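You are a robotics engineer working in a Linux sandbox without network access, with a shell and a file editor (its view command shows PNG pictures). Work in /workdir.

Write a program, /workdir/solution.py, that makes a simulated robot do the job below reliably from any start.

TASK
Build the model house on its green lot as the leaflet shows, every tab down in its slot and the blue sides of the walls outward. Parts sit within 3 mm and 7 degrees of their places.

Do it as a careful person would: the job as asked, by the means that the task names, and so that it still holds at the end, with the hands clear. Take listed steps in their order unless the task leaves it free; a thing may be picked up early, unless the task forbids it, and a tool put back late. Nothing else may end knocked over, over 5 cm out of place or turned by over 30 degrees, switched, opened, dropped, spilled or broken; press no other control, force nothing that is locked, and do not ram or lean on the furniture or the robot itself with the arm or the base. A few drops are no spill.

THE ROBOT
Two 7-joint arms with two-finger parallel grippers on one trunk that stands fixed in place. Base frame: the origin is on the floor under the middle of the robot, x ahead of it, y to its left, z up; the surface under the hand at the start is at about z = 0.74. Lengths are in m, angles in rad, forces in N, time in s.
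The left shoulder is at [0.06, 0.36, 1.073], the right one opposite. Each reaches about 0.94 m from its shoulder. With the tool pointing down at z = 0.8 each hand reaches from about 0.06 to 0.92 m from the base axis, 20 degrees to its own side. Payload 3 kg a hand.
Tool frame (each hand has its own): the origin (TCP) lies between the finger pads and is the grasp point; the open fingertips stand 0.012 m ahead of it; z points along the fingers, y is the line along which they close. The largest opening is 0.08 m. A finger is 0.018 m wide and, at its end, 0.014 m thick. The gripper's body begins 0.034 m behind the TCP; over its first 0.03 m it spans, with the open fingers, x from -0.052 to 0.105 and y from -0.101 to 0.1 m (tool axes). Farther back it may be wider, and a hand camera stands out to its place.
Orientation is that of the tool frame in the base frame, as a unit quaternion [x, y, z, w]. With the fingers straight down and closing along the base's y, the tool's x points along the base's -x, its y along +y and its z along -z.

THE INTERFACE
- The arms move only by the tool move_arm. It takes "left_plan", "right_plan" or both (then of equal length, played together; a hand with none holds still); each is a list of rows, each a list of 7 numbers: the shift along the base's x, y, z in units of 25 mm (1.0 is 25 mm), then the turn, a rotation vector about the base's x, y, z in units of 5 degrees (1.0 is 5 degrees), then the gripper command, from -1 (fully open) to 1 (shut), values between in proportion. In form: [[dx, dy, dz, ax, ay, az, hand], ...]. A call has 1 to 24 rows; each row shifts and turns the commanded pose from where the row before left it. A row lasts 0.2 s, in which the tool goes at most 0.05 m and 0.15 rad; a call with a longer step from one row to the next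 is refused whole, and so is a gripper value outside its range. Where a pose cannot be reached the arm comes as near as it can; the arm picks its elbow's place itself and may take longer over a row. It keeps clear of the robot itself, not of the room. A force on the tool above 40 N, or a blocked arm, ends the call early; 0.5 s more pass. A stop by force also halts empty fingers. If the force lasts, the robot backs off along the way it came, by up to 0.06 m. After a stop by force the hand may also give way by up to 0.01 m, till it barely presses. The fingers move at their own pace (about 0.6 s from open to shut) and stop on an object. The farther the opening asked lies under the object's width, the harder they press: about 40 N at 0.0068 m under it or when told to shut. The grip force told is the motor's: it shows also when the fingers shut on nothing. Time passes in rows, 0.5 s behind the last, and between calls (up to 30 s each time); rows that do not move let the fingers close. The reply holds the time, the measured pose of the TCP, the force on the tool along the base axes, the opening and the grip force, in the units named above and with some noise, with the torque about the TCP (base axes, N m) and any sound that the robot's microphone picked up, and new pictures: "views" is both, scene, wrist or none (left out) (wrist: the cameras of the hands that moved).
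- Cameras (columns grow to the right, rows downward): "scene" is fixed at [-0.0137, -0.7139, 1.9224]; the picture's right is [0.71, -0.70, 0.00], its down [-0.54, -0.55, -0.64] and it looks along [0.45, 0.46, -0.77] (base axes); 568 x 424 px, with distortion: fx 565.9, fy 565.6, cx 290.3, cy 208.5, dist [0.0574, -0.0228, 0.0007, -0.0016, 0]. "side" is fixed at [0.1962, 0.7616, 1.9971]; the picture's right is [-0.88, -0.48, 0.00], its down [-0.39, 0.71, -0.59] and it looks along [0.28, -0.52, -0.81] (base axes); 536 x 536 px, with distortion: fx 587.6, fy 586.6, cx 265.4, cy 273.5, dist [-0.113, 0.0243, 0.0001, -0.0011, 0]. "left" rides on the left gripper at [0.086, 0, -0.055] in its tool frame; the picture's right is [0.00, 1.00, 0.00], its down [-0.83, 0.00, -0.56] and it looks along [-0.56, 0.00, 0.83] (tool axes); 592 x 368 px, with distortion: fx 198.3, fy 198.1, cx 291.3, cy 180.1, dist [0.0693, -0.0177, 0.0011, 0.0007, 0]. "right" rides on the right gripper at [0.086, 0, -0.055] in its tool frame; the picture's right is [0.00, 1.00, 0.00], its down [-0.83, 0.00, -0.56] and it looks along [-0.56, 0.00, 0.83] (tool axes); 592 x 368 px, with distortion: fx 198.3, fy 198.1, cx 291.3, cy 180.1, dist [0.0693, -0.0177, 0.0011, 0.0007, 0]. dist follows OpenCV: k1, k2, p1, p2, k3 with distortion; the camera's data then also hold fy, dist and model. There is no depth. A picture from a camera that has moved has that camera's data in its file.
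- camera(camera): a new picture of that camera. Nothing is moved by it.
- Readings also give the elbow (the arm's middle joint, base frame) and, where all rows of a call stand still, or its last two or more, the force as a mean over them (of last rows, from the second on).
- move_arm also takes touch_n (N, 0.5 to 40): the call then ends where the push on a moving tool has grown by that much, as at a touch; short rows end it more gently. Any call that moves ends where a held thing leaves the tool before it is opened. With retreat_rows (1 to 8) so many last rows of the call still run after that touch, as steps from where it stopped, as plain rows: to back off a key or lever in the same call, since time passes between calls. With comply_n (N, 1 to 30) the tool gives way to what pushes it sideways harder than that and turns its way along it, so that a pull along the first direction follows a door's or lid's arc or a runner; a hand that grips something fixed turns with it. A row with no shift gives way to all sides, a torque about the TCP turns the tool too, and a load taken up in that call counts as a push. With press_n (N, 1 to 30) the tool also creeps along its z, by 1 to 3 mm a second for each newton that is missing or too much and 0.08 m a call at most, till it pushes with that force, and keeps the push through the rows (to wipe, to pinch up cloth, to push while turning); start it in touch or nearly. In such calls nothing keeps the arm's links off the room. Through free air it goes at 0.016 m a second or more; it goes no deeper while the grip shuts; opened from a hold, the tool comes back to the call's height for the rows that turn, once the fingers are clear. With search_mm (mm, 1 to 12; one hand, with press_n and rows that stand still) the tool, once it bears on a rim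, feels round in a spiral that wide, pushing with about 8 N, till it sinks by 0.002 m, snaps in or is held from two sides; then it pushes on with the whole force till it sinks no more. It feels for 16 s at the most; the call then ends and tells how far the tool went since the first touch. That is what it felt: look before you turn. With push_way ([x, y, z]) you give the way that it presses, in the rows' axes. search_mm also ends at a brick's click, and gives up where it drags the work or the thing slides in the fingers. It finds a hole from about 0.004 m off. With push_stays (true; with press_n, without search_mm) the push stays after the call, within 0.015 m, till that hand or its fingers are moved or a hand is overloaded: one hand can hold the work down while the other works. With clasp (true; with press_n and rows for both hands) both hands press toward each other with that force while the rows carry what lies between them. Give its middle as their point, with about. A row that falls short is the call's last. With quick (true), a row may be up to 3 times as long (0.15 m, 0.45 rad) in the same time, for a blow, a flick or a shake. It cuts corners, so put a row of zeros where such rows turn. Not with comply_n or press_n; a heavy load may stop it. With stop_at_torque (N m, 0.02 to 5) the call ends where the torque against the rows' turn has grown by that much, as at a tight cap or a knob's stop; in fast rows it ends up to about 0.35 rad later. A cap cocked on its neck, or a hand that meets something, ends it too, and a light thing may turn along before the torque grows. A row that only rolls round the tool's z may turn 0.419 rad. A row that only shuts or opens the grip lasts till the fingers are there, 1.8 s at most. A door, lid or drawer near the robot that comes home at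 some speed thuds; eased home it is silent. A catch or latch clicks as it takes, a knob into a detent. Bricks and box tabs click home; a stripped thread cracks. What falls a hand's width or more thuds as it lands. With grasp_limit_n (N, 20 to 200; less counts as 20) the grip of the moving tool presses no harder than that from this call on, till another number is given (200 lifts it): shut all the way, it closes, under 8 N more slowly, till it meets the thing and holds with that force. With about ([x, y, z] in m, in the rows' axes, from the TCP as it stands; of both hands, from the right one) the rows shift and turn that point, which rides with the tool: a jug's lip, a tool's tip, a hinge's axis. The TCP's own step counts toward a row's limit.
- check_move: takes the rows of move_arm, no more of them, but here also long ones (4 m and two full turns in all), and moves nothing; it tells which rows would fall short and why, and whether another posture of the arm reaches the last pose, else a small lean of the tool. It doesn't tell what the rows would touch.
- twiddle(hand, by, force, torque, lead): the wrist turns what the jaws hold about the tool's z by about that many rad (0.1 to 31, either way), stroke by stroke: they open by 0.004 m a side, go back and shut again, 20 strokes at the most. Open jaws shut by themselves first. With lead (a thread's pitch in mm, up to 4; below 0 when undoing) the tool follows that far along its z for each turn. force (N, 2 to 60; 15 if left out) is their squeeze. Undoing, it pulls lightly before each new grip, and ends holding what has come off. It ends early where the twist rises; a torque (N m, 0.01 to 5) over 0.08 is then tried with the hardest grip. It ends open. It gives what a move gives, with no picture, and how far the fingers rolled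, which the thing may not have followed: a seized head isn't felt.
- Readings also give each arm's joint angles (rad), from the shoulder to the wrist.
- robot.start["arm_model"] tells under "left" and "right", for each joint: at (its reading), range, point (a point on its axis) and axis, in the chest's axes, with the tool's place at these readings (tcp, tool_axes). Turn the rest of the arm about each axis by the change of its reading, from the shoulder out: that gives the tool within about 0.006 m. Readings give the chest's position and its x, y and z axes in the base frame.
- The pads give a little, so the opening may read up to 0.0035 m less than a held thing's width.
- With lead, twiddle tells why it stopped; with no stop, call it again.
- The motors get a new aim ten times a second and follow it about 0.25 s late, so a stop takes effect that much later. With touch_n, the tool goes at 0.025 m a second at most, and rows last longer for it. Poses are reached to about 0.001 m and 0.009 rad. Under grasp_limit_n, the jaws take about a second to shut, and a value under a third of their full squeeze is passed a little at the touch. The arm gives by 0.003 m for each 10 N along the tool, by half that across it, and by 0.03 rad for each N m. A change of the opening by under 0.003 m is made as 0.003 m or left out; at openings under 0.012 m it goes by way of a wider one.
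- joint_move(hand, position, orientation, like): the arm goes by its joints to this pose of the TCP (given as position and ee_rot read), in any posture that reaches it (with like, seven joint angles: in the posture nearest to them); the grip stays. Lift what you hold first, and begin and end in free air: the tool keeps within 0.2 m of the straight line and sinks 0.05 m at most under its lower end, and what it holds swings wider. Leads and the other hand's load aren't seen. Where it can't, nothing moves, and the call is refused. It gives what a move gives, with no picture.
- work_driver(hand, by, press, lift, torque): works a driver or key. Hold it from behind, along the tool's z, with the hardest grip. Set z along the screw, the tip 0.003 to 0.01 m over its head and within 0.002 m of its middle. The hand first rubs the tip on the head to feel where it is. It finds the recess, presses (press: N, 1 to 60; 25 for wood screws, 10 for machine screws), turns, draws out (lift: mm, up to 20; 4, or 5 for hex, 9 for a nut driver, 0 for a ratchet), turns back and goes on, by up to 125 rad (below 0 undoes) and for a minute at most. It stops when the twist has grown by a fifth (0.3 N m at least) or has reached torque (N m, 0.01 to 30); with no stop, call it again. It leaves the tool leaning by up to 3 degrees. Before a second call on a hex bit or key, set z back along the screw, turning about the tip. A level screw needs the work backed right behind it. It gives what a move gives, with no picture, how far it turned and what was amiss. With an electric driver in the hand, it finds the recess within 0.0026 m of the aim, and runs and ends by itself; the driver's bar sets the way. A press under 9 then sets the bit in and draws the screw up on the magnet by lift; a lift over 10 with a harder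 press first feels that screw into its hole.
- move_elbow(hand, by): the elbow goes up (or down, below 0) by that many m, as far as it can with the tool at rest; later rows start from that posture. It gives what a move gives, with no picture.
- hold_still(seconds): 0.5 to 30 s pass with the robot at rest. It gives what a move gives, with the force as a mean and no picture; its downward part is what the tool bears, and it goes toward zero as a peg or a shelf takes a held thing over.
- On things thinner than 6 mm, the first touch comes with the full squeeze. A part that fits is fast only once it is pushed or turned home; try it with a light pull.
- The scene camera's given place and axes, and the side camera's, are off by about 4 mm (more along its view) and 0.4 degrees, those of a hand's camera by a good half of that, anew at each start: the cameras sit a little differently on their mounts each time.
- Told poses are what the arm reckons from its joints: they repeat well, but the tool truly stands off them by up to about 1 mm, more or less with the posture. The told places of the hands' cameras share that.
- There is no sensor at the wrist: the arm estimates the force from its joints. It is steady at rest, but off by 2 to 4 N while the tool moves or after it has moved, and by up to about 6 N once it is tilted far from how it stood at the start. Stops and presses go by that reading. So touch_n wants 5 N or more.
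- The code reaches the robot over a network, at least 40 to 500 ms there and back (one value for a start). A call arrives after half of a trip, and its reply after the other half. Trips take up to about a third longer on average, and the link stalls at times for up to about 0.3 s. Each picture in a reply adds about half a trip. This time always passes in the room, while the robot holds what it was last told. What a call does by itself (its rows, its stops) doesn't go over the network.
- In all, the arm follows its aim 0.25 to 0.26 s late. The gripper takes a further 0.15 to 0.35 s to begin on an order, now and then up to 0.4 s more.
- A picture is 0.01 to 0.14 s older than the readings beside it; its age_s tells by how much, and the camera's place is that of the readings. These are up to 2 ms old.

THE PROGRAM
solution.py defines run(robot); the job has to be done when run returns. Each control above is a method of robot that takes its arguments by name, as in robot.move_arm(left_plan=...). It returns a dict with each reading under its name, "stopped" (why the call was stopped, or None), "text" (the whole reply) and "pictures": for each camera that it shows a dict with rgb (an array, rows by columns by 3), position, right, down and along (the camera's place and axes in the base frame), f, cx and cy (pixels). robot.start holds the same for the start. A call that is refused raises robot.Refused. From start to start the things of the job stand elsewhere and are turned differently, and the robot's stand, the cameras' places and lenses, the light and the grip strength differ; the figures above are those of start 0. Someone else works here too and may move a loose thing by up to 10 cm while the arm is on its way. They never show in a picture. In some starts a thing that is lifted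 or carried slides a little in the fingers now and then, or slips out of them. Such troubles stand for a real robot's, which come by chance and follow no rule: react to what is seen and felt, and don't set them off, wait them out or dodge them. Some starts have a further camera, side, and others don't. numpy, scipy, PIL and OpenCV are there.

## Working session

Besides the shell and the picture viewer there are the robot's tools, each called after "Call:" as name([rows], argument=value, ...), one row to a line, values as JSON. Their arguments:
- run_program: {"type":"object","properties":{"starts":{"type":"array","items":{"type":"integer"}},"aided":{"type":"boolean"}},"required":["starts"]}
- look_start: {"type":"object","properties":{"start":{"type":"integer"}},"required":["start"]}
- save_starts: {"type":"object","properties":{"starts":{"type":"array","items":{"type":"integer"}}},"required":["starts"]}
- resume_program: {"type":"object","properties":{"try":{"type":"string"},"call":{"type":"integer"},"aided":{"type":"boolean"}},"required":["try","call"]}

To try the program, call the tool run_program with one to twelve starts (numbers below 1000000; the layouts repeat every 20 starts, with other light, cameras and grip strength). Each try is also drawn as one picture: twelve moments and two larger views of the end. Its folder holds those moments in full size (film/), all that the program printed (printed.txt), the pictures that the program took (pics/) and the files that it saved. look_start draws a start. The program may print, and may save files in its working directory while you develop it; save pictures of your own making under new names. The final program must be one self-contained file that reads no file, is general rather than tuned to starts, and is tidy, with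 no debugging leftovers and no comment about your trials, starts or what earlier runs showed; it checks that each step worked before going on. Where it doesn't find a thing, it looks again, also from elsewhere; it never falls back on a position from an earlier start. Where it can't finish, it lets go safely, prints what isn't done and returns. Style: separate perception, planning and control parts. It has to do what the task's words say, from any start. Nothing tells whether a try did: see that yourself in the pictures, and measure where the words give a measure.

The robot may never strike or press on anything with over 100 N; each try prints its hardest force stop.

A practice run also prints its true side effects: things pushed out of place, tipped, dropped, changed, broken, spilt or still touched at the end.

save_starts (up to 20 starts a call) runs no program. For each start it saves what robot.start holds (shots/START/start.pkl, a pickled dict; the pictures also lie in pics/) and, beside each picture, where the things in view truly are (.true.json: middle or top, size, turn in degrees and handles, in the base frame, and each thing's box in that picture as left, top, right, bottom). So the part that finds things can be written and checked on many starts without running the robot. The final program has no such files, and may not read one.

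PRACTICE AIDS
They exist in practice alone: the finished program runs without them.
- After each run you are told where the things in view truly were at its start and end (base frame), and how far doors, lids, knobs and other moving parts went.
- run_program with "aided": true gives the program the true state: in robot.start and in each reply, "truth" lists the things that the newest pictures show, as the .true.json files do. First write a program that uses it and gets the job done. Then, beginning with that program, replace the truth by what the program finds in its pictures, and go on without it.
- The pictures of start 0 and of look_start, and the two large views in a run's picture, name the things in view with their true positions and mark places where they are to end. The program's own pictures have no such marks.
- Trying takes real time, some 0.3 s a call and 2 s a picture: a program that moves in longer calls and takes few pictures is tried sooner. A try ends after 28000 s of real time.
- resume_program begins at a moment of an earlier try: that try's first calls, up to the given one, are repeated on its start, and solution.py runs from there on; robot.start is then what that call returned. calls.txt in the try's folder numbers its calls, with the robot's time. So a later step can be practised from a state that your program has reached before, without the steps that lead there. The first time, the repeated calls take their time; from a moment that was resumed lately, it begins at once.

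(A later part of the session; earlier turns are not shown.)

```bash
cd /workdir && sed -n 331,600p src/d_planning.py; cat src/e_control.py
```

```text
            plans.append(self.by_handover())
        plan = cheapest(plans, 2)
        return plan and plan.pick

    def place(self, arm, grasp, width):
        """The seat to which this arm can bring the part, held as it is."""
        costs = self.seat_costs(arm, Grasps([grasp], [width], [0]))[:, 0]

        def plans():
            for k, in in_order(costs, 200):
                place = self.placing(arm, k, grasp, width, LEEWAY)
                if place:
                    place.cost += costs[k]
                    yield place

        return cheapest(plans(), 6)

    def handover(self, giver, grasp, width):
        """Where the giver holds the part out, and how the other hand takes it so that it can place it."""
        taker = next(arm for arm in self.arms if arm is not giver)
        seats = self.seat_costs(taker, self.grasps)
        relative = inverse(grasp) @ self.grasps.poses
        costs = seats.min(0) + self.grasps.costs + 0.8 * (relative[:, 2, 2] - 0.1) ** 2
        live = np.flatnonzero(np.isfinite(costs))
        points = self.grasps.probes(relative[live], live)
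        for piece in gripper(np.eye(4), width):
            distances = piece.kind.body.distance(apply(inverse(piece.pose), points.reshape(-1, 3)))
            costs[live[(distances.reshape(points.shape[:2]) < 3 * MM).any(1)]] = np.inf
        release = min(width + 9 * MM, WIDEST)
        holding = Obstacles(gripper(np.eye(4), width) + gripper(np.eye(4), release)[:2]
                            + gripper(shift(0, 0, -0.02), release) + gripper(shift(0, 0, -BACK_OFF), release))

        def plans():
            meetings = 0
            for n, in in_order(costs, 150):
                for opening in self.openings(n)[:1]:
                    room = min(holding.room(gripper(backed(relative[n], back), opening), 8 * MM)
                               for back in (0, 0.02, BACK_OFF)) - 2 * MM
                    place = room >= 0 and cheapest((self.can_place(taker, k, n) for k, in in_order(seats[:, n], 6)), 1)
                    if place and meetings < 12:
                        meetings += 1
                        meeting = self.meeting(giver, taker, relative[n], inverse(grasp), max(opening, release))
                        if meeting:
                            yield SimpleNamespace(
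                                giver_tool=meeting.tool, grasp=self.grasps.poses[n], width=self.grasps.widths[n],
                                opening=opening, release=release,
                                cost=costs[n] + tightness(room) + place.cost + meeting.cost)

        return cheapest(plans(), 3)

    def meeting(self, giver, taker, relative, load, opening):
        """A pose for the giver's tool, low over the table, in which both arms are at ease."""
        turns = MEETING_TURNS[(MEETING_TURNS @ relative)[:, 2, 2] < 0.2]
        spots = np.array([(x, y, self.world.table.height + z) for x in (0.42, 0.52, 0.62)
                          for y in (-0.24, -0.12, 0, 0.12, 0.24) for z in (0.13, 0.19, 0.27)])
        tools = np.repeat(turns[None], len(spots), 0)
        tools[..., :3, 3] = spots[:, None]
        below = self.relief.at(spots) - self.world.table.height
        costs = giver.strain(tools) + (8 * (spots[:, 2] - spots[:, 2].min()) + 10 * below)[:, None]
        live = np.isfinite(costs)
        costs[live] += taker.strain(tools[live] @ relative)
        for index in in_order(costs, 60):
            tool, taking = tools[index], tools[index] @ relative
            starts = backed(tool, BACK_OFF), backed(taking, BACK_OFF)
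            giving = giver.shape(tool, opening)
            if (np.isfinite(giver.strain(starts[0]) + taker.strain(starts[1]))
                    and self.scene.room(giving + taker.shape(taking, opening) + [Thing(self.part.kind, tool @ load)],
                                        0.02) >= 0.02
                    and Obstacles(giving[3:]).room(taker.shape(taking, opening)[2:], 0.02) >= 0.02):
                return SimpleNamespace(tool=tool, cost=costs[index])
        return None


MEETING_TURNS = np.array([bring(EZ, way) @ spin for way in sphere_points(60) if way[2] < 0.2 for spin in ANY_TURN[::2]])


def seat_on_lot(world, step):
    """The destination of one step of the leaflet."""
    kind, at, side = step
    stops = [np.eye(4), *kind.leans]
    return Destination([world.lot.pose @ at @ stop @ twin for stop in stops for twin in kind.twins],
                       np.repeat(1.5 * np.arange(len(stops)), len(kind.twins)),
                       world.lot.pose[:3, :2] @ side * 14 * MM)


def wobble(kind, rest):
    """What speaks against leaving a thing in this orientation: how easily it topples, and how far."""
    corners, weight = apply(rest, kind.body.corners), apply(rest, kind.skin.point.mean(0))
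    heights = [apply(other, kind.skin.point.mean(0))[2] - lowest(kind, other) for other in (rest, *kind.rests)]
    foot = corners[corners[:, 2] < corners[:, 2].min() + 0.5 * MM] - weight
    lean = np.arctan2(max(min((foot @ spin[:3, 0]).max() for spin in ANY_TURN), 0), heights[0])
    return (heights[0] - min(heights)) / (8 * MM) * np.exp(-lean / (4 * DEG))


def ground_poses(world, part, count):
    """Poses in which a part could lie on the bare table, away from everything and from the edges, and their costs."""
    table, kind = world.table, part.kind
    spots = table.grid((table.low[0] + 0.09, table.low[1] + 0.15), (0.76, table.high[1] - 0.15), 0.05).reshape(-1, 3)
    free = np.min([thing.kind.body.distance(apply(inverse(thing.pose), spots + 0.005 * EZ))
                   for thing in world.known(part)], 0) - kind.body.radius
    costs = np.linalg.norm((spots - part.middle)[:, :2], axis=1) + 5 * np.exp(-free / 0.03)
    chosen = np.argsort(costs)[:count]
    poses, drawbacks = [], []
    for rest in kind.rests:
        rest = nearest_rest(kind, rest, part.pose)
        lying = np.array(ANY_TURN[::3]) @ shift(-apply(rest, kind.body.middle) * (1, 1, 0) - lowest(kind, rest) * EZ) @ rest
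        poses += [shift(spots[k]) @ at for k in chosen for at in lying]
        drawbacks += [np.repeat(costs[chosen], len(lying)) + wobble(kind, rest)]
    return np.array(poses), np.concatenate(drawbacks)


def best_destination(poses, costs, count):
    chosen = [k for k, in in_order(costs, count)]
    return Destination(poses[chosen], costs[chosen]) if chosen else None


def free_ground(world, part):
    """Anywhere out of the way, lying much as it does now."""
    poses, costs = ground_poses(world, part, 6)
    return best_destination(poses, costs + 3 * np.linalg.norm(poses[:, 2, :3] - part.pose[2, :3], axis=1), 48)


def staging_ground(onward):
    """Places on the table from which one hand can make this transfer."""
    poses, costs = ground_poses(onward.world, onward.part, 30)
    grasps, onward_costs = onward.grasps, []
    for arm in onward.arms:
        placing = onward.seat_costs(arm, grasps) + grasps.costs
        usable = list(itertools.islice((n for k, n in in_order(placing, 400) if onward.can_place(arm, k, n)), 40))
        if usable:
            some = Grasps(grasps.poses[usable], grasps.widths[usable], placing.min(0)[usable])
            onward_costs.append([(onward.rough_costs(arm, at, some) + some.costs).min() for at in poses])
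    return best_destination(poses, costs + np.min(onward_costs, 0), 80) if onward_costs else None


def misfit(part, seat):
    """How far a part is from its seat: aside, above it at its highest, and turned."""
    seat = nearest_twin(part.kind, seat, part.pose)
    offsets = apply(part.pose, part.kind.body.corners) - apply(seat, part.kind.body.corners)
    return SimpleNamespace(aside=np.linalg.norm((part.pose - seat)[:2, 3]), rise=(part.pose - seat)[2, 3],
                           worst=np.linalg.norm(offsets, axis=1).max(), turned=angle_between(part.pose, seat))


class Approach:
    """The last stretch of a part's way into its slot; it follows the lot wherever that is seen to be."""

    def __init__(self, world, part, seat, side):
        self.world, self.part, self.side, self.on_lot = world, part, side, inverse(world.lot.pose) @ seat
        scene, heights = Obstacles(world.known(part), world.table), np.arange(22, 130, 4) * MM
        self.height = next((height for height in heights if scene.room(
            [Thing(part.kind, shift(side) @ seat @ shift(0, 0, height))], 9 * MM) >= 8 * MM), heights[-1])
        self.hover = shift(side) @ seat @ shift(0, 0, self.height)

    @property
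    def seat(self):
        return nearest_twin(self.part.kind, self.world.lot.pose @ self.on_lot, self.part.pose)

    @property
    def offset(self):
        """Where the part is, in the axes of its seat."""
        return (inverse(self.seat) @ self.part.pose)[:3, 3]

    def at(self, rise, aside=0):
        return shift(aside * self.side) @ self.seat @ shift(0, 0, rise)


def burdens(world, part):
    """The other parts that would be carried along or upset if this one were lifted."""
    return [other for other in world.known(part) if other in world.parts and any(
        gap(part.kind.body, shift(0, 0, lift) @ part.pose, other.kind.body, other.pose) < -1.5 * MM
        for lift in (0.006, 0.012, 0.025, 0.04))]


def plan_press(world, arms, part):
    """A tool pose in which the shut fingertips rest on top of a part."""
    corners = apply(part.pose, part.kind.body.corners)
    top = corners[part.kind.body.corners[:, 2] > part.kind.body.high[2] - 1 * MM].mean(0)
    tools = shift(top + 12 * MM * EZ) @ turn(EY, np.pi) @ np.array(ANY_TURN)
    costs = np.array([arm.strain(tools) for arm in arms])

    def plans():
        for a, k in in_order(costs, 48):
            scene = Obstacles(world.known(part), world.table, arms[1 - a].parked)
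            room = min(scene.room(arms[a].shape(backed(tools[k], back), 0)) for back in (-8 * MM, 0.02))
            if room >= 0:
                yield SimpleNamespace(arm=arms[a], tool=tools[k], cost=costs[a, k] + tightness(room))

    return cheapest(plans(), 10)


def plan_route(arm, start, goal, opening, new_opening, load, scene):
    """Legs of tool poses on the lowest way that is clear (back and up; onward across, down and in), or None.

    The fingers change their opening once the hand is up. load is the held part, posed in the tool's frame.
    """
    def room(tool, width, wanted):
        movers = arm.shape(tool, width) + ([Thing(load.kind, tool @ load.pose)] if load else [])
        return scene.room(movers, max(wanted, 0) + 1 * MM, wanted)

    def clear(tools, width, wanted):
        return all(room(tool, width, wanted) >= wanted for tool in tools)

    def legs(*stops):
        return [between(a, b, 0.015, 1) for a, b in zip(stops, stops[1:]) if distance_between(a, b) > 1e-6]

    feet = [[backed(end, back) for back in (0, 0.05, 0.1) if not back or not load and np.isfinite(arm.strain(backed(end, back)))]
            for end in (start, goal)]
    slacks = [min(room(end, width, -1), 0) - 2 * MM for end, width in ((start, opening), (goal, new_opening))]
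    far = np.linalg.norm((goal - start)[:2, 3]) > 0.05
    bottom = max(min(start[2, 3], goal[2, 3]), scene.floor + (0.12 if far and not load else 0))
    for wanted in (0.012, 0.004) if load else (0.022, 0.006):
        for first, last in itertools.product(*feet):
            for height in np.arange(bottom, scene.floor + 0.42, 0.02):
                up, over = [shift(0, 0, max(0, height - end[2, 3])) @ end for end in (first, last)]
                across = list(arm.sweep(up, over))
                if (np.isfinite(arm.strain(np.array(across[len(across) // 4:]))).all()
                        and clear([up, *across[::-1]], max(opening, new_opening), wanted)):
                    out, down = legs(start, first, up), legs(over, last, goal)
                    if clear(sum(out, []), opening, slacks[0]) and clear(sum(down, []), new_opening, slacks[1]):
                        return SimpleNamespace(up=out, onward=[across, *down])
                    break
    return None


def camera_tool(position, yaw, pitch):
    """The tool pose that puts the camera here, heading along yaw and pitched this far up from straight down."""
    axes = np.array([[0, 1, 0], [1, 0, 0], [0, 0, -1.0]]).T
    return shift(position) @ turn(EZ, yaw) @ turn(EY, -pitch) @ pose(axes) @ inverse(CAMERA_ON_TOOL)


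@lru_cache(None)
def sight_poses():
    """Lines of sight onto the origin, and tool poses with the camera at the origin that look along them."""
    lines, tools, askew = [], [], []
    for azimuth, elevation, aside in itertools.product(np.arange(0, 360, 15) * DEG, np.array([24, 36, 48, 60, 74]) * DEG,
                                                       (-28 * DEG, 0, 28 * DEG)):
        lines.append(np.r_[np.cos(elevation) * np.array([np.cos(azimuth), np.sin(azimuth)]), -np.sin(elevation)])
        tools.append(camera_tool(np.zeros(3), azimuth + aside, 104 * DEG - elevation))
        askew.append(abs(aside))
    return np.array(lines), np.array(tools), np.array(askew)


def plan_view(arm, start, points, distance, scene, screens, avoid=(), elevation=50, room=0.025):
    """A tool pose from which the camera sees these points, from a side unlike the lines to avoid."""
    lines, tools, askew = [np.concatenate([array] * 3) for array in sight_poses()]
    ranges = np.repeat(distance * np.array([1, 1.18, 1.4]), len(lines) // 3)
    eyes = points.mean(0) - ranges[:, None] * lines
    tools[:, :3, 3] += eyes
    costs = (arm.strain(tools) + askew + 2 * (ranges / distance - 1) + (np.arcsin(-lines[:, 2]) / DEG - elevation) ** 2 / 900
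             + np.linalg.norm(tools[:, :3, 3] - start[:3, 3], axis=1) + 0.1 * (3 - (tools * start)[:, :3, :3].sum((1, 2))))
    for line in avoid:
        costs += 3 * np.exp(-(np.arccos(np.clip(lines @ line, -1, 1)) / (35 * DEG)) ** 2)

    def plans():
        for k, in in_order(costs, 600):
            if scene.room(arm.shape(tools[k], WIDEST), room + 1 * MM, room) >= room:
                yield SimpleNamespace(arm=arm, tool=tools[k], cost=costs[k] + 5 * screens.hidden(points, eyes[k]).mean())

    return cheapest(plans(), 30)


# =============================================================================================
# Control
# =============================================================================================

# Strides and swings per row of 0.2 s.
TRAVEL, CARRY, CAREFUL, GUARDED, CREEP = (0.045, 0.14), (0.022, 0.1), (0.008, 0.05), (0.0025, 0.02), (0.001, 0.01)
TOUCH = 7.0
ROWS_PER_CALL = 24


class Dropped(Setback):
    def __init__(self, part):
        super().__init__('the %s slipped out of the fingers' % part.kind.name)
        self.part = part


def paced(start, legs):
    """One pose per row along legs of (poses, pace); the tool comes to rest at the end of each."""
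    rows = []
    for poses, (stride, swing) in legs:
        path = [rows[-1] if rows else start, *poses]
        spans = [max(distance_between(a, b) / stride, angle_between(a, b) / swing, 1e-9) for a, b in zip(path, path[1:])]
        marks = np.r_[0, np.cumsum(spans)]
        for mark in np.linspace(0, marks[-1], int(np.ceil(marks[-1])) + 1)[1:]:
            k = min(np.searchsorted(marks, mark), len(spans))
            rows.append(nudge(path[k - 1], difference(path[k], path[k - 1]) * (mark - marks[k - 1]) / spans[k - 1]))
        rows.append(path[-1])
    return rows


class Hand:
    """One arm and its gripper: moves them, and keeps track of what they hold."""

    def __init__(self, rig, name):
        self.rig, self.name, self.arm, self.eye = rig, name, Arm(name, rig.robot.start), Eye()
        self.opening = WIDEST
        self.part = self.grasp = self.part_width = self.held_width = None

    def read(self, what):
        return np.array(self.rig.reading['%s_%s' % (self.name, what)])

    @property
    def tool(self):
        return pose(Rotation.from_quat(self.read('ee_rot')).as_matrix(), self.read('position'))

    @property
    def width(self):
        return float(self.read('gripper_width'))

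    @property
    def shape(self):
        return self.arm.shape(self.tool, self.width, self.read('joint angles'))

    @property
    def slouch(self):
        """How far the elbow has strayed from the top of its circle."""
        return np.linalg.norm(self.read('elbow') - self.arm.links(self.tool[:3, 3], self.tool[:3, 2]).elbow)

    def is_at(self, goal, distance, angle):
        return distance_between(self.tool, goal) < distance and angle_between(self.tool, goal) < angle

    def rows(self, poses):
        """The rows that lead from the first of these poses through the others."""
        steps = [difference(b, a) / np.repeat([25 * MM, 5 * DEG], 3) for a, b in zip(poses, poses[1:])]
        return [[*step.tolist(), 1 - float(self.opening) / 0.04] for step in steps]

    def track_load(self):
        """Carry the held part's pose along, and notice when it is gone."""
        if self.part:
            self.part.pose = self.tool @ inverse(self.grasp)
            slipped = '(%s hand): the held thing left' % self.name in (self.rig.reading['stopped'] or '')
            if slipped or self.width < 0.45 * self.held_width:
                part, self.part = self.part, None
                raise Dropped(part)

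    def follow(self, legs, pace):
        """Go through free air, and check that the hand got there."""
        if not legs:
            return
        goal = legs[-1][-1]
        stopped = self.rig.play({self: paced(self.tool, [(leg, pace) for leg in legs])})
        if not stopped and not self.is_at(goal, 3 * MM, 2 * DEG) and self.is_at(goal, 12 * MM, 5 * DEG):
            stopped = self.rig.play({self: paced(self.tool, [([goal], CAREFUL)])})
        if stopped or not self.is_at(goal, 5 * MM, 3 * DEG):
            raise Setback('the %s hand did not get where it was sent' % self.name)

    def feel(self, *stages, touch=TOUCH):
        """Go to each (pose, pace) in turn, stopping at a touch. Returns whether something was touched."""
        return bool(self.rig.play({self: paced(self.tool, [([goal], pace) for goal, pace in stages])}, touch_n=touch))

    def grope(self, way, force, breadth):
        """Push along a way while feeling round for the hole."""
        self.rig.play({self: [self.tool] * 2}, press_n=force, search_mm=breadth / MM, push_way=way.tolist())

    def raise_elbow(self):
        if self.slouch > 0.07:
            self.rig.call('move_elbow', hand=self.name, by=0.2)

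    def unwind(self):
        """Take up the plain posture again, if the joints have wandered from it; the hand must be in free air."""
        tool = self.tool
        plain = self.arm.plain_posture(tool)
        if self.slouch > 0.07 or abs(self.read('joint angles')[0] - plain[0]) > 0.9:
            self.rig.call('joint_move', hand=self.name, position=tool[:3, 3].tolist(),
                          orientation=Rotation.from_matrix(tool[:3, :3]).as_quat().tolist(), like=plain.tolist())

    def set_opening(self, opening):
        if abs(opening - self.opening) > 2 * MM:
            self.opening = opening
            self.rig.play({self: [self.tool]})

    def take(self, part, grasp, width):
        """Close on a part, and check by the opening that it is between the fingers."""
        self.set_opening(0)
        if not max(width - 5 * MM, 1 * MM) < self.width < width + 4 * MM:
            raise Setback('the fingers did not close on the ' + part.kind.name)
        self.part, self.grasp, self.part_width, self.held_width = part, grasp, width, self.width

    def let_go(self, opening):
        """Open, and draw back along the fingers."""
        self.part = None
        self.set_opening(opening)
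        self.rig.play({self: paced(self.tool, [([backed(self.tool, 12 * MM)], (0.005, 0.05)),
                                               ([backed(self.tool, BACK_OFF)], CARRY)])})


class Rig:
    """The robot: its two hands and its latest readings."""

    def __init__(self, robot):
        self.robot, self.reading = robot, robot.start
        self.hands = [Hand(self, name) for name in ('left', 'right')]

    def other(self, hand):
        return self.hands[hand is self.hands[0]]

    def holder(self, part):
        return next((hand for hand in self.hands if hand.part is part), None)

    def hand_of(self, arm):
        return next(hand for hand in self.hands if hand.arm is arm)

    def call(self, control, **arguments):
        try:
            self.reading = getattr(self.robot, control)(**arguments)
        except self.robot.Refused as refusal:
            raise Setback(refusal) from None
        for hand in self.hands:
            hand.track_load()

    def play(self, paths, **guards):
        """Play one pose per row for each hand given. Returns why the robot stopped early, or None."""
        count = max(map(len, paths.values()))
        paths = {hand: [hand.tool, *path, *path[-1:] * (count - len(path))] for hand, path in paths.items()}
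        for first in range(0, count, ROWS_PER_CALL):
            pieces = {hand: path[first:first + ROWS_PER_CALL + 1] for hand, path in paths.items()}
            if not all(hand.is_at(piece[0], 12 * MM, 5 * DEG) for hand, piece in pieces.items()):
                return 'fell short'
            self.call('move_arm', **{hand.name + '_plan': hand.rows(piece) for hand, piece in pieces.items()}, **guards)
            if self.reading['stopped']:
                return self.reading['stopped']
        return None

    def move_both(self, goals):
        """Both empty hands at once, on straight lines high above the table."""
        if self.play({hand: paced(hand.tool, [(hand.arm.sweep(hand.tool, goal), TRAVEL)])
                      for hand, goal in zip(self.hands, goals)}):
            raise Setback('the hands were stopped on their way')

    def picture(self, hand, world):
        picture = self.robot.camera(camera=hand.name)['pictures'][hand.name]
        robot_parts = fingers(hand.tool, hand.width) + self.other(hand).shape
        return View(hand.eye, picture, robot_parts, world.known(), world.table)
```

```bash
cd /workdir && cat src/f_job.py
```

```text
# =============================================================================================
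# The job
# =============================================================================================

SURVEY_SPOTS = [(0.36, 0.17), (0.6, 0.17), (0.6, 0.46), (0.36, 0.46)]
OVERSHOOT = 1.5 * MM
ATTEMPTS = 12


def landmarks(kind, at):
    """A few points spread over a thing, for a camera to aim at."""
    return apply(at, kind.skin.point[:40].astype(float))


class Scout:
    """Gets the hands about, and keeps the world up to date with what their cameras see."""

    def __init__(self, rig, world):
        self.rig, self.world = rig, world

    def try_travel(self, hand, goal, opening=None, close=False):
        """Take a hand to a pose, if there is a clear way; `close` lets it come right up to the other hand."""
        things, other, table = self.world.known(hand.part), self.rig.other(hand).shape, self.world.table
        scene = Obstacles(things + other, table) if close else Obstacles(things, table, other)
        load = hand.part and Thing(hand.part.kind, inverse(hand.grasp))
        legs = plan_route(hand.arm, hand.tool, goal, hand.width, opening or hand.width, load, scene)
        if legs is None:
            return False
        if opening and abs(opening - hand.opening) > 2 * MM:
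            hand.follow(legs.up, TRAVEL)
            hand.opening, legs.up = opening, []
        hand.follow(legs.up + legs.onward, CARRY if load else TRAVEL)
        hand.raise_elbow()
        return True

    def travel(self, hand, goal, opening=None, close=False):
        if not self.try_travel(hand, goal, opening, close):
            raise Setback('the %s hand has no clear way' % hand.name)

    def park(self, hand):
        """Take an empty hand out of the way. Returns whether it is there."""
        if hand.is_at(hand.arm.parking, 0.03, 5 * DEG):
            return True
        if hand.part or not self.try_travel(hand, hand.arm.parking, close=True):
            return False
        hand.unwind()
        return True

    def go_alone(self, hand, goal, opening=None):
        """Take a hand to a pose, with the other one out of the way if it can be."""
        parked = self.park(self.rig.other(hand))
        if not self.try_travel(hand, goal, opening, close=not parked):
            self.park(hand)
            self.park(self.rig.other(hand))
            self.travel(hand, goal, opening, close=True)

    def picture(self, hand):
        return self.rig.picture(hand, self.world)

    def look_at(self, points, distance, earlier, subject, hands=None):
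        """A view of these points, from another side than the earlier views."""
        world, plans = self.world, []
        avoid = [unit(points.mean(0) - view.camera[:3, 3]) for view in earlier]
        for hand in hands or [hand for hand in self.rig.hands if not hand.part]:
            other = self.rig.other(hand)
            scene = Obstacles(world.known(), world.table, other.shape if other.part else other.arm.parked)
            plans.append(plan_view(hand.arm, hand.tool, points, distance, scene, Obstacles(world.known(subject)), avoid))
        plan = cheapest(plans, 2)
        if not plan:
            raise Setback('no camera can get a view')
        hand = self.rig.hand_of(plan.arm)
        self.go_alone(hand, plan.tool, WIDEST)
        return self.picture(hand)

    def look_round(self, thing, distance, hands=None):
        """Three views of a thing from different sides."""
        views = []
        for _ in range(3):
            views.append(self.look_at(landmarks(thing.kind, thing.pose), distance, views, thing, hands))
        self.world.review(views)
        return views

    def post_observer(self, worker, points, stops):
        """Bring the other hand to where it sees these points from the side, clear of the worker's next stops."""
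        world, hand = self.world, self.rig.other(worker)
        working = worker.shape + [piece for stop in stops for piece in worker.arm.shape(stop, worker.width + 0.01)]
        line = unit(points.mean(0) - (worker.tool @ CAMERA_ON_TOOL)[:3, 3])
        plan = plan_view(hand.arm, hand.tool, points, 0.25, Obstacles(world.known(), world.table, working),
                         Obstacles(world.known(worker.part) + worker.shape), [line, line * (-1, -1, 1)], 30, 0.014)
        return [hand] if plan and self.try_travel(hand, plan.tool, WIDEST) else []

    def sweep_table(self, pitch, yaw):
        views = []
        for hand in self.rig.hands:
            if hand.tool[2, 3] < self.world.table.height + 0.24 and not self.park(hand):
                raise Setback('the %s hand has no clear way' % hand.name)
            hand.set_opening(WIDEST)
        for x, y in SURVEY_SPOTS:
            self.rig.move_both([camera_tool((x, y * hand.arm.side, 1.1), yaw * hand.arm.side * DEG, pitch * DEG)
                                for hand in self.rig.hands])
            views += [self.picture(hand) for hand in self.rig.hands]
        return views

    def survey(self):
        """Find everything, and calibrate both cameras on the lot."""
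        world, views = self.world, self.sweep_table(28, 0)
        world.table.find_edges(views)
        world.stand.pose = find_stand(views, world.table)
        self.find_all(world.bases, views)
        world.calibrate(views)
        world.fill_rack()
        self.find_all(sorted((part for part in world.parts if part.kind not in RACK_ORDER),
                             key=lambda part: -part.kind.skin.area), views)
        world.calibrate(views + [view for hand in self.rig.hands for view in self.look_round(world.lot, 0.22, [hand])])

    def find_all(self, things, views):
        spots = [self.world.find(thing, views)[1] for thing in things]
        for thing, spot in zip(things, spots):
            if thing.pose is None and not (spot is not None and self.examine(thing, spot, 0.24, 0.15)):
                self.hunt(thing, views)

    def examine(self, thing, spot, distance, radius):
        """Look at a spot from several sides till the thing is found there. Returns the views, or None."""
        views = []
        for count in (2, 3, 5):
            points = spot + 0.03 * sphere_points(20) if thing.pose is None else landmarks(thing.kind, thing.pose)
            while len(views) < count:
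                views.append(self.look_at(points, distance, views, thing))
            self.world.review(views, thing)
            sure, likeliest = self.world.find(thing, views, (spot, radius))
            if sure and (np.linalg.norm(likeliest - spot) < 0.04 and distance < 0.25 or count > 2):
                return views
            if likeliest is not None and (sure or count > 2):
                spot, distance, thing.pose = likeliest, 0.2, thing.pose if sure else None
        return None

    def hunt(self, thing, views=None):
        """Search the whole table for a thing, and look closer at the likeliest place."""
        for pitch, yaw in ((28, 0), (42, 35), (15, -35)):
            thing.pose = None
            if not views:
                views = self.sweep_table(pitch, yaw)
                self.world.review(views)
            likeliest = self.world.find(thing, views)[1]
            if likeliest is not None and (views := self.examine(thing, likeliest, 0.24, 0.15)):
                return views
            views = None
        thing.pose = None
        raise Impasse('the %s is not to be found' % thing.kind.name)

    def locate(self, thing, distance=0.2, radius=0.15):
        """Make sure where a thing is. Returns the views that show it."""
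        return thing.pose is not None and self.examine(thing, thing.middle, distance, radius) or self.hunt(thing)


class Builder:
    """Works through the leaflet, looking before each move and checking after it."""

    def __init__(self, robot):
        self.rig, self.world = Rig(robot), World()
        self.scout, self.arms = Scout(self.rig, self.world), [hand.arm for hand in self.rig.hands]
        self.steps = dict(zip(self.world.parts, LEAFLET_STEPS))
        self.failed_grasps = {part: [] for part in self.steps}
        self.placed = []

    def build(self):
        self.persist(self.scout.survey)
        for part in self.steps:
            if part.kind is ROOF:
                self.mend()
            self.persist(self.install, part)
            self.placed.append(part)
        self.mend()

    def mend(self):
        """Look the house over, and see again to every part that does not sit right."""
        doubtful = self.persist(self.inspect)
        self.placed = [part for part in self.placed if part not in doubtful]
        for part in doubtful:
            self.persist(self.install, part)
            self.placed.append(part)

    def persist(self, action, *arguments):
        """Try an action again and again, putting things straight after each setback."""
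        setback = None
        for _ in range(ATTEMPTS):
            try:
                if setback:
                    self.recover(setback)
                return action(*arguments)
            except Setback as latest:
                setback = latest
                print('setback:', setback)
        raise Impasse(setback)

    def recover(self, setback):
        """Free the hands, and look for what was dropped."""
        for hand in self.rig.hands:
            if not hand.part and hand.opening == 0:
                hand.let_go(min(hand.width + 12 * MM, WIDEST))
        if isinstance(setback, Dropped):
            part = setback.part
            part.pose = Relief(self.world.known(part), self.world.table).rest(part.kind, part.pose[None])[0]
            self.scout.locate(part, 0.3, 0.3)

    def seat(self, part):
        return self.world.lot.pose @ self.steps[part][1]

    def destination(self, part):
        return seat_on_lot(self.world, self.steps[part])

    def transfer(self, part, destination):
        return Transfer(self.world, self.arms, part, destination, self.failed_grasps[part])

    def is_seated(self, part, slack=1.0):
        off = misfit(part, self.seat(part))
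        return off.aside < 1.8 * MM * slack and off.rise < 1.4 * MM * slack and off.turned < 3.5 * DEG * slack

    def is_started(self, part):
        off = misfit(part, self.seat(part))
        return off.aside < 2.8 * MM and off.rise < 5.5 * MM and off.turned < 12 * DEG

    def inspect(self):
        """The placed parts that a look round the house does not show seated."""
        world, views, doubtful = self.world, self.scout.look_round(self.world.lot, 0.25), []
        for part in self.placed:
            believed = part.pose
            fit, _ = world.fit_with_lot(part, loose_freedom(part), views[0], views[1:])
            seated, part.pose = fit.covered < 500 or fit.good and self.is_seated(part, 1.3), believed
            if not seated or not self.is_started(part):
                doubtful.append(part)
        return doubtful

    def install(self, part):
        """Bring one part to its seat, from whatever state it is in."""
        if not self.rig.holder(part):
            views = self.scout.locate(part)
            if self.is_started(part) and self.check(part, views):
                return
            self.fetch(part)
        place = self.arrange(part, self.destination(part))
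        if not place:
            self.put_down(part, staging_ground(self.transfer(part, self.destination(part))))
            raise Setback('the %s has to be taken anew' % part.kind.name)
        watchers = self.insert(self.rig.holder(part), place)
        if not self.check(part, [self.scout.picture(hand) for hand in watchers]):
            raise Setback('the %s is not seen to be seated' % part.kind.name)

    def check(self, part, views):
        """Whether the part is seated; one that has only started into its slot is pressed home first."""
        for force in (10, 20, None):
            fit, _ = self.world.fit_with_lot(part, loose_freedom(part), views[0], views[1:])
            if not fit.good or not self.is_started(part):
                return False
            if self.is_seated(part, 1.0 if force else 1.5):
                part.pose = nearest_twin(part.kind, self.seat(part), part.pose)
                return True
            if force:
                self.press(part, force)
                views = self.scout.locate(part)
        return False

    def press(self, part, force):
        plan = plan_press(self.world, self.arms, part)
        if not plan:
            raise Setback('there is no room to press the ' + part.kind.name)
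        hand, rise = self.rig.hand_of(plan.arm), max(misfit(part, self.seat(part)).rise, 0)
        self.scout.go_alone(hand, backed(plan.tool, 0.02), 1 * MM)
        hand.feel((backed(plan.tool, 4 * MM), GUARDED), (backed(plan.tool, -rise - 7 * MM), CREEP), touch=force)
        hand.follow([[backed(plan.tool, BACK_OFF)]], CAREFUL)
        part.pose = nearest_twin(part.kind, self.seat(part), part.pose)

    def fetch(self, part):
        """Pick a part up, after clearing away whatever lies on it or bars the way to it."""
        world = self.world
        for burden in burdens(world, part):
            if burden not in self.placed:
                self.set_aside(burden)
                self.scout.locate(part)
        transfer = self.transfer(part, self.destination(part))
        pick = transfer.pick()
        if not pick and (staging := staging_ground(transfer)):
            pick = self.transfer(part, staging).pick()
        if not pick:
            loose = [other for other in world.known(part) if other in world.parts and other not in self.placed]
            nearest = min(loose, key=lambda other: gap(part.kind.body, part.pose, other.kind.body, other.pose, 0.12),
                          default=None)
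            if nearest and gap(part.kind.body, part.pose, nearest.kind.body, nearest.pose, 0.12) < 0.12:
                self.set_aside(nearest)
            raise Setback('there is no room to take the ' + part.kind.name)
        self.pick_up(part, pick)

    def set_aside(self, part):
        if not self.rig.holder(part):
            self.scout.locate(part)
            pick = self.transfer(part, free_ground(self.world, part)).pick()
            if not pick:
                raise Setback('the %s cannot be moved out of the way' % part.kind.name)
            self.pick_up(part, pick)
        self.put_down(part)
        self.scout.locate(part)

    def pick_up(self, part, pick):
        hand = self.rig.hand_of(pick.arm)
        self.scout.go_alone(hand, backed(part.pose @ pick.grasp, BACK_OFF), pick.opening)
        if not self.world.confirm(part, self.scout.picture(hand)):
            self.failed_grasps[part].append(pick.grasp)
            raise Setback('the %s is not seen where it was' % part.kind.name)
        self.close_in(hand, part, pick)
        taken_at = hand.tool
        if hand.feel((shift(0, 0, 14 * MM) @ taken_at, GUARDED), touch=2 * TOUCH):
            hand.feel((taken_at, CREEP))
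            hand.let_go(pick.opening)
            self.failed_grasps[part].append(pick.grasp)
            raise Setback('the %s does not come free' % part.kind.name)

    def close_in(self, hand, part, plan):
        tool = part.pose @ plan.grasp
        self.failed_grasps[part].append(plan.grasp)
        touched = hand.feel((backed(tool, 0.03), CAREFUL), (backed(tool, 6 * MM), GUARDED)) or hand.feel((tool, CREEP))
        if touched and distance_between(hand.tool, tool) > 2.5 * MM:
            hand.follow([[backed(tool, BACK_OFF)]], CAREFUL)
            raise Setback('the fingers met something on their way to the ' + part.kind.name)
        hand.take(part, plan.grasp, plan.width)
        self.failed_grasps[part].pop()

    def arrange(self, part, destination):
        """How the held part gets to a destination, after a handover if it needs one; None if it cannot."""
        hand, transfer = self.rig.holder(part), self.transfer(part, destination)
        place = transfer.place(hand.arm, hand.grasp, hand.part_width)
        if not place and (passing := transfer.handover(hand.arm, hand.grasp, hand.part_width)):
            self.hand_over(hand, passing)
            hand = self.rig.holder(part)
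            place = transfer.place(hand.arm, hand.grasp, hand.part_width)
        return place

    def hand_over(self, giver, passing):
        taker, part = self.rig.other(giver), giver.part
        self.scout.go_alone(giver, passing.giver_tool)
        self.scout.travel(taker, backed(part.pose @ passing.grasp, BACK_OFF), passing.opening, close=True)
        expected = part.pose
        if self.world.fit_in_hand(part, giver.tool, [self.scout.picture(hand) for hand in (taker, giver)]):
            giver.grasp = inverse(part.pose) @ giver.tool
        moved = difference(part.pose @ passing.grasp, expected @ passing.grasp)
        if np.linalg.norm(moved[:3]) > 5 * MM or np.linalg.norm(moved[3:]) > 6 * DEG:
            raise Setback('the %s has shifted in the fingers' % part.kind.name)
        self.close_in(taker, part, passing)
        giver.let_go(passing.release)
        self.scout.park(giver)

    def put_down(self, part, destination=None):
        """Lay the held part on the table, if it can be at the given destination."""
        place = destination and self.arrange(part, destination) or self.arrange(part, free_ground(self.world, part))
        if not place:
            raise Setback('there is nowhere to put the %s down' % part.kind.name)
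        hand = self.rig.holder(part)
        tool = place.seat @ hand.grasp
        self.scout.go_alone(hand, shift(0, 0, 0.025) @ tool)
        hand.feel((shift(0, 0, 8 * MM) @ tool, GUARDED), (shift(0, 0, -0.5 * MM) @ tool, CREEP))
        hand.let_go(place.opening)

    def insert(self, hand, place):
        """Put the held part into its slot and let go. Returns the hands whose cameras see it."""
        part = hand.part
        approach = Approach(self.world, part, place.seat, self.destination(part).side)
        self.scout.go_alone(hand, approach.hover @ hand.grasp)
        seated = approach.at(0) @ hand.grasp
        points = np.vstack([landmarks(part.kind, at)[::2] for at in (part.pose, approach.at(0))])
        watchers = [hand, *self.scout.post_observer(hand, points, [seated, backed(seated, BACK_OFF)])]
        for groping in (False, True, True):
            self.line_up(watchers, approach, place)
            self.lower(hand, approach, groping)
            if self.sight(watchers) and self.is_started(part):
                hand.let_go(place.opening)
                return watchers
            hand.feel((shift(0, 0, approach.height - approach.offset[2]) @ hand.tool, GUARDED), touch=2 * TOUCH)
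        raise Setback('the %s does not go in' % part.kind.name)

    def line_up(self, watchers, approach, place):
        """Bring the held part over its slot as the cameras see them both."""
        hand, part = watchers[0], approach.part
        for _ in range(3):
            if not self.sight(watchers) and not self.sight(watchers):
                self.put_down(part)
                raise Setback('the %s cannot be made out in the fingers' % part.kind.name)
            hover = approach.at(approach.height, 1) @ hand.grasp
            if not hand.is_at(hover, 15 * MM, 10 * DEG) or not self.transfer(part, self.destination(part)).placing(
                    hand.arm, place.index, hand.grasp, hand.part_width, LEEWAY):
                raise Setback('the %s or the lot has shifted' % part.kind.name)
            if hand.is_at(hover, 4 * MM, 2 * DEG):
                return
            hand.feel((hover, GUARDED))

    def lower(self, hand, approach, groping):
        """Down to the slot in ever shorter steps that take out the arm's errors, then home."""
        entry = approach.part.kind.entry

        def tool(rise, aside=0):
            return approach.at(rise, aside) @ hand.grasp

        stops = [tool(approach.height, 1), tool(entry + 5 * MM, 1), tool(entry + 5 * MM)]
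        touched = hand.feel(*[(stop, GUARDED) for stop in stops])
        for rise in (3.5 * MM, 2.5 * MM, 1.7 * MM, 1.2 * MM):
            touched = touched or hand.feel((tool(entry + rise), CREEP))
            if np.linalg.norm(approach.offset[:2]) < 0.25 * MM:
                break
        if not touched:
            hand.feel((tool(-OVERSHOOT), CREEP))
        rise = approach.offset[2]
        if 1.2 * MM < rise < entry + 3 * MM and (groping or rise < entry - 1.5 * MM):
            hand.grope(-approach.seat[:3, 2], 10, 3 * MM)

    def sight(self, watchers):
        """Measure how the part is held and where the lot is. Returns whether both are plainly seen."""
        hand, world = watchers[0], self.world
        views = [self.scout.picture(watcher) for watcher in watchers]
        world.review(views, hand.part)
        seen = world.fit_in_hand(hand.part, hand.tool, views, with_lot=True)
        hand.grasp = inverse(hand.part.pose) @ hand.tool
        return seen

    def withdraw(self):
        """Lay down whatever is still held, and take both hands away."""
        for hand in self.rig.hands:
            if hand.part:
                self.put_down(hand.part)
        hands = sorted(self.rig.hands, key=lambda hand: -hand.tool[2, 3])
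        if not all([self.scout.park(hand) for hand in hands]) and not all([self.scout.park(hand) for hand in hands]):
            raise Setback('the hands have no clear way back')

    def release(self):
        """The last resort: lower what is held straight down onto whatever is there, and let go."""
        for hand in self.rig.hands:
            if hand.part:
                drop = lowest(hand.part.kind, hand.part.pose) - self.world.table.height
                hand.feel((shift(0, 0, -drop) @ hand.tool, GUARDED))
                hand.let_go(min(hand.width + 12 * MM, WIDEST))


def run(robot):
    builder = Builder(robot)
    for stage in (builder.build, lambda: builder.persist(builder.withdraw), builder.release):
        try:
            stage()
        except (Impasse, Setback) as reason:
            print('stopped:', reason)
    missing = [part.kind.name for part in builder.steps if part not in builder.placed]
    print('not done: ' + ', '.join(missing) if missing else 'the house is built')
```

```bash
cd /workdir && cat dev/hooks.py dev/ed.py dev/build.sh dev/two.sh dev/par.sh dev/t23.py dev/t26.py dev/route.py
```

```text
# ---- development hooks ----
import os as _os, time as _time, pickle as _pickle, traceback as _tb, functools as _ft
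np.set_printoptions(precision=1, suppress=True, linewidth=200)
_S = SimpleNamespace(log=None, depth=0, n=0, t=0.0, builder=None, truth=None, rec=None, npic=0)
def _log(*a):
    if _S.log: print('%4d %5.0f %4.0f %s%s' % (_S.n, _S.t, _time.process_time(), ' ' * _S.depth, ' '.join(map(str, a))), file=_S.log, flush=True)
def _mm(v): return np.round(np.asarray(v) * 1e3, 1)
def _six(d): return '%s %s' % (_mm(d[:3]), np.round(d[3:] / DEG, 1))
def _name(a):
    if isinstance(a, Thing): return a.kind.name
    if isinstance(a, Hand): return a.name
    if isinstance(a, float): return '%.3f' % a
    if isinstance(a, Exception): return repr(a)
    return ''
def _wrap(owner, name, after=None, before=None):
    f = getattr(owner, name) if not isinstance(owner, dict) else owner[name]
    @_ft.wraps(f)
    def g(*a, **k):
        pre = before(*a, **k) if before else None
        if not after: _log(name, *filter(None, map(_name, a)))
        _S.depth += 1
        try: r = f(*a, **k)
        finally: _S.depth -= 1
        if after:
            m = after(r, pre, *a, **k)
            if m: _log(name, m)
        return r
    if isinstance(owner, dict): owner[name] = g
    else: setattr(owner, name, g)
_TN = {'hall wall': 'notched hall wall', 'gable': 'gable wall', 'lot': 'model lot'}
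def _err(th):
    if not _S.truth or th.pose is None: return ''
    key = th.kind.name.split()[0]
    c = [t for t in _S.truth if key in t['name']]
    if not c: return ''
    t = min(c, key=lambda t: np.linalg.norm(th.middle - t['centre']))
    return 'ERR%s' % _mm(th.middle - t['centre'])
def _fit(f): return 'c%.1f e%.2f n%.0f %s' % (f.colour, f.edges, f.covered, 'ok' if f.good else 'BAD')
def _off(part):
    b = _S.builder
    if part not in b.steps or b.world.lot.pose is None: return ''
    s = nearest_twin(part.kind, b.seat(part), part.pose); d = difference(inverse(s) @ part.pose, np.eye(4))
    return 'seat ' + _six(d) if np.linalg.norm(d[:3]) < .1 else ''
def _tilt(T): return 'tilt%.0f' % (np.arccos(np.clip(-T[2, 2], -1, 1)) / DEG)
for _n in ('install', 'recover', 'press', 'set_aside', 'pick_up', 'hand_over', 'put_down', 'insert', 'withdraw', 'mend', 'lower'):
    if hasattr(Builder, _n): _wrap(Builder, _n)
for _n in ('survey', 'hunt', 'locate', 'sweep_table'): _wrap(Scout, _n)
_wrap(globals(), 'search', lambda r, p, kind, views, *a, **k: '%s v%d %s' % (kind.name, len(views), r and '%s at %s z%s %s' % (_fit(r[1]), _mm(r[0].middle).round(), np.round(r[0].pose[:3, 2] * 100), _err(r[0]))))
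_wrap(World, 'absent', lambda r, p, *a: r and str([t.kind.name for t in r]))
_wrap(World, 'calibrate', lambda r, p, w, views: ' | '.join(_six(difference(h.eye.mount, np.eye(4))) for h in _S.builder.rig.hands) + ' table %.1f %s' % (w.table.height * 1e3, _err(w.lot)))
_J = []
_wrap(globals(), 'judge', lambda r, p, *a: _J.__setitem__(slice(None), [r]))
_wrap(World, 'confirm', lambda r, p, w, part, *a: '%s %s %s %s' % (r, _fit(_J[0]), _six(difference(part.pose, p)), _err(part)), lambda w, part, *a: part.pose)
_wrap(World, 'fit_in_hand', lambda r, p, w, part, tool, *a, **k: '%s in tool %s %s' % (r, _six(difference(inverse(tool) @ part.pose, inverse(tool) @ p)), _err(part)), lambda w, part, *a, **k: part.pose)
_wrap(World, 'fit_with_lot', lambda r, p, w, part, f, own, others: 'part %s lot %s dlot %s %s slack %s' % (_fit(r[0]), _fit(r[1]), _six(difference(w.lot.pose, p)), _off(part), [_six(difference(v.slack, np.eye(4))) for v in others]), lambda w, *a: w.lot.pose)
_wrap(Transfer, 'pick', lambda r, p, t: r and '%s %s g%s o%.0f' % (r.arm.name, _tilt(t.part.pose @ r.grasp), _mm(r.grasp[:3, 3]), r.opening * 1e3) or 'NONE')
_wrap(Transfer, 'place', lambda r, p, t, arm, g, w: r and '%s %s k%d c%.1f' % (arm.name, _tilt(r.seat @ g), r.index, r.cost) or 'NONE')
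def _force(h): return np.array(h.rig.reading[h.name + '_force'])
_wrap(Hand, 'feel', lambda r, p, h, *st, **k: '%s %s left %s F%s w%.1f' % (h.name, 'TOUCH' if r else '-', _six(difference(h.tool, st[-1][0])), _force(h), h.width * 1e3))
_wrap(Hand, 'grope', lambda r, p, h, *a: '%s F%s %s' % (_six(difference(h.tool, p)), _force(h), h.rig.reading['stopped']), lambda h, *a: h.tool)
_wrap(Hand, 'take', lambda r, p, h, *a: 'w%.1f F%s' % (h.width * 1e3, _force(h)))
def _noroute(r, p, *a):
    if r: return
    _S.noroute = getattr(_S, 'noroute', 0) + 1
    if _S.noroute < 4 and 'null' not in _S.log.name:
        arm, start, goal, o, no, load, scene = a
        _pickle.dump((arm.name, start, goal, o, no, load and (load.kind.name, load.pose), [(t.kind.name, t.pose) for t in scene.things], scene.berths, scene.floor), open(_S.log.name + '.route%d' % _S.noroute, 'wb'))
    return a[0].name + ' NONE'
_wrap(globals(), 'plan_route', _noroute)
_wrap(Scout, 'post_observer', lambda r, p, s, w, pts, st: r and 'd %s' % _mm(pts.mean(0) - (r[0].tool @ CAMERA_ON_TOOL)[:3, 3]).round() or 'NONE')
_wrap(Hand, 'raise_elbow', lambda r, p, h: p > .07 and '%s %.2f->%.2f' % (h.name, p, h.slouch), lambda h: h.slouch)
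_wrap(Hand, 'unwind', lambda r, p, h: p[0] != _S.n and '%s %.2f->%.2f %s' % (h.name, p[1], h.slouch, h.read('joint angles')), lambda h: (_S.n, h.slouch))
_wrap(Builder, 'inspect', lambda r, p, b: str([t.kind.name for t in r]))
_wrap(Table, 'find_edges', lambda r, p, t, v: '%s %s' % (_mm(t.low), _mm(t.high)))
_wrap(Builder, '__init__', lambda r, p, b, *a: setattr(_S, 'builder', b))
class _Robot:
    def __init__(s, robot):
        s.robot, s.start, s.Refused = robot, robot.start, robot.Refused
        s.keep('start', {}, robot.start)
    def keep(s, name, k, r):
        if r.get('truth'):
            _S.truth = r['truth']
        if _S.rec:
            q = dict(r); q.pop('text', None) if r.get('truth') else None
            q['pictures'] = {n: dict(p, rgb=cv2.imencode('.png', p['rgb'], [cv2.IMWRITE_PNG_COMPRESSION, 1])[1]) for n, p in (r.get('pictures') or {}).items() if name != 'start'}
            _pickle.dump((name, k, q), _S.rec); _S.rec.flush()
    def __getattr__(s, name):
        def call(**k):
            r = getattr(s.robot, name)(**k); _S.n += 1; _S.t = r.get('t', _S.t)
            s.keep(name, k, r)
            if r.get('stopped') and 'as much as was asked' not in r['stopped']: _log('STOPPED', r['stopped'][:150])
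            for line in r.get('text', '').split('\n'):
                if 'sound' in line.lower() or 'heard' in line.lower(): _log('SOUND', line[:100])
            return r
        return call
_run, _print = run, print
def _say(*a, **k):
    if 'file' not in k: _log('SAY', *a)
    _print(*a, **k)
print = _say
def run(robot, replay=None):
    _S.log = replay or open('log.txt', 'w'); _S.rec = None if replay else open('rec.pkl', 'wb')
    try: _run(_Robot(robot))
    except Exception: _log(_tb.format_exc()); _print(_tb.format_exc()[-600:])
    _print('calls', _S.n, 'sim', round(_S.t), 'cpu', round(_time.process_time()))
def sub(f,a,b,n=1):
    f='/workdir/src/'+{'a':'a_geometry','b':'b_kit','c':'c_perception','d':'d_planning','e':'e_control','f':'f_job','h':'../dev/hooks'}[f]+'.py'
    s=open(f).read(); assert s.count(a)==n,(f,a[:60],s.count(a)); open(f,'w').write(s.replace(a,b))
def span(f,a,z,b):
    """replace from the start of a up to (not including) z"""
    f='/workdir/src/'+{'a':'a_geometry','b':'b_kit','c':'c_perception','d':'d_planning','e':'e_control','f':'f_job','h':'../dev/hooks'}[f]+'.py'
    s=open(f).read(); assert s.count(a)==1,(f,a,s.count(a)); i=s.index(a); j=s.index(z,i+1) if z else len(s); open(f,'w').write(s[:i]+b+s[j:])
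#!/bin/bash
cd /workdir; cat src/[a-z]_*.py > dev/sol.py
[ "$1" = "final" ] && cp dev/sol.py solution.py
[ "$1" = "dev" ] && cat dev/sol.py dev/hooks.py > solution.py
exit 0
#!/bin/bash
s=$1; shift
python $s 0 "$@" > /tmp/two0 2>&1 & python $s 1 "$@" > /tmp/two1 2>&1; wait; cat /tmp/two0 /tmp/two1
#!/bin/bash
# par.sh script args... : splits args over 2 procs
export OMP_NUM_THREADS=1 OPENBLAS_NUM_THREADS=1
s=$1; shift; a=("$@"); n=$(( (${#a[@]}+1)/2 ))
python $s ${a[@]:0:$n} > /tmp/a.txt 2>&1 & python $s ${a[@]:$n} > /tmp/b.txt 2>&1; wait; cat /tmp/a.txt /tmp/b.txt
from data import *
import glob
np.set_printoptions(precision=1,suppress=True,linewidth=200)
def tool_of(r,h): return pose(Rotation.from_quat(r[h+'_ee_rot']).as_matrix(), r[h+'_position'])
def case(f):
    kind,S,start,rd,pics=pickle.load(open(f,'rb')); w=World(); vars(w.table).update(S['table'])
    for t,p in zip([w.stand,*w.bases,*w.parts],S['poses']): t.pose=p
    eyes={}; w.held=None; A={h:Arm(h,start) for h in('left','right')}
    for name,mount,col,part,grasp,pw,tool,width in S['hands']:
        e=eyes[name]=Eye(); e.mount,e.table_colour=mount,col
        if part is not None: w.held,w.tool,w.hand,w.grasp=w.parts[part],tool,name,grasp
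    V=[]
    for h,p,tr in pics:
        o='left' if h=='right' else 'right'
        V.append(View(eyes[h],p,fingers(tool_of(rd,h),rd[h+'_gripper_width'])+A[o].shape(tool_of(rd,o),rd[o+'_gripper_width'],np.array(rd[o+'_joint angles'])),w.known(),w.table))
    w.truth=pics[0][2]+pics[1][2]; w.placed=S['placed']; w.first=pics[0][0]
    return kind,w,V
def err(w,p):
    def tr(t):
        c=[x for x in w.truth if t.kind.name.split()[0] in x['name']]
        return min(c,key=lambda x:np.linalg.norm(t.middle-x['centre'])) if c else None
    a,b=tr(p),tr(w.lot)
    if a is None or b is None: return None
    return np.r_[(p.middle-a['centre']-(w.lot.middle+[0,0,.0003]-b['centre']))*1e3, np.arccos(min(1,p.pose[2,2]))/DEG-a['tilt']]
def fmt(f): return 'c%.1f e%.2f n%.0f'%(f.colour,f.edges,f.covered)
if __name__=='__main__':
    part,of=int(sys.argv[1]),2; rng=np.random.default_rng(1); E=[]; slide=float(sys.argv[2]); nb=0
    for f in sorted(glob.glob('/tmp/bench/*'))[part::of]:
        kind,w,V=case(f)
        if kind!='hand' or w.held is None or w.first!=w.hand or distance_between(w.held.pose,w.lot.pose)>.2: continue
        p=w.held
        if p.kind is CYPRESS and rng.random()<.6: continue
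        if slide:
            x,z,a=rng.normal(size=3)*slide; p.pose=w.tool@shift(x*MM,0,z*MM)@turn(EY,a*DEG)@inverse(w.tool)@p.pose
        ok=w.fit_in_hand(p,w.tool,V,True); e=err(w,p)
        if e is None: continue
        for v in V: v.expect(w.known(p))
        j=judge(p,V); bad=not ok or np.abs(e[:3]).max()>1.8 or abs(e[3])>1.8; nb+=bad
        if bad: print(f[15:-4],p.kind.name,ok,e,fmt(j))
        else: E.append(np.r_[e,j.edges*10])
    print(len(E),'good',nb,'bad; rms',np.sqrt(np.mean(np.square(E),0)).round(2).tolist())
from t23 import *
part=int(sys.argv[1]); E=[]; rng=np.random.default_rng(0); up=float(sys.argv[2])
for f in sorted(glob.glob('/tmp/bench/*'))[part::2]:
    kind,w,V=case(f)
    if kind!='seat': continue
    p=w.parts[w.placed]; seat=w.lot.pose@LEAFLET_STEPS[w.placed][1]; lot=w.lot.pose; P=[t.pose for t in w.parts]; out=[]
    for fr in (lambda: Freedom(p.pose,(.7,.7,2),(1,1.5,1)), lambda: loose_freedom(p)):
        w.lot.pose=lot
        for t,q in zip(w.parts,P): t.pose=q
        p.pose=shift(0,0,up*MM)@nearest_twin(p.kind,seat,p.pose)
        a,b=w.fit_with_lot(p,fr(),V[0],V[1:]); m=misfit(p,w.lot.pose@LEAFLET_STEPS[w.placed][1]); e=err(w,p)
        out.append('e%.2f a%.1f r%.1f t%.1f dz%.1f'%(a.edges,m.aside*1e3,m.rise*1e3,m.turned/DEG,e[2] if e is not None else 99))
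    print(f[20:-4],p.kind.name[:6],'c%.1f'%a.colour,' | '.join(out))
from data import *
st=pickle.load(open('/workdir/shots/0/start.pkl','rb')); K={k.name:k for k in vars(sol).values() if isinstance(k,Kind)}
def get(f):
    name,start,goal,o,no,load,things,berths,floor=pickle.load(open(f,'rb')); sc=Obstacles([Thing(K[n],p) for n,p in things]); sc.berths,sc.floor=berths,floor
    return Arm(name,st),start,goal,o,no,load and Thing(K[load[0]],load[1]),sc
if __name__=='__main__':
  for f in sys.argv[1:]:
    arm,start,goal,o,no,load,sc=a=get(f); r=plan_route(*a); print(f,bool(r),start[:3,3],start[:3,2],goal[:3,3],goal[:3,2],o,no,load)
    def worst(T,w):
        c=[(gap(x.kind.body,x.pose,t.kind.body,t.pose,.05),x.kind.name,t.kind.name) for x in arm.shape(T,w)+([Thing(load.kind,T@load.pose)] if load else []) for t in sc.things]; d,x,t=min(c)
        return '%.0f:%s/%s:%.1f'%(d*1e3,x[:3],t[:3],arm.strain(T))
    if not r:
      for end,w in((start,o),(goal,no)):
        for back in(0,.05,.1): print(back,[worst(shift(0,0,h)@backed(end,back),w) for h in(0,.05,.1,.15,.2)])
      print([worst(T,max(o,no)) for T in arm.sweep(start,goal)[::2]])
```

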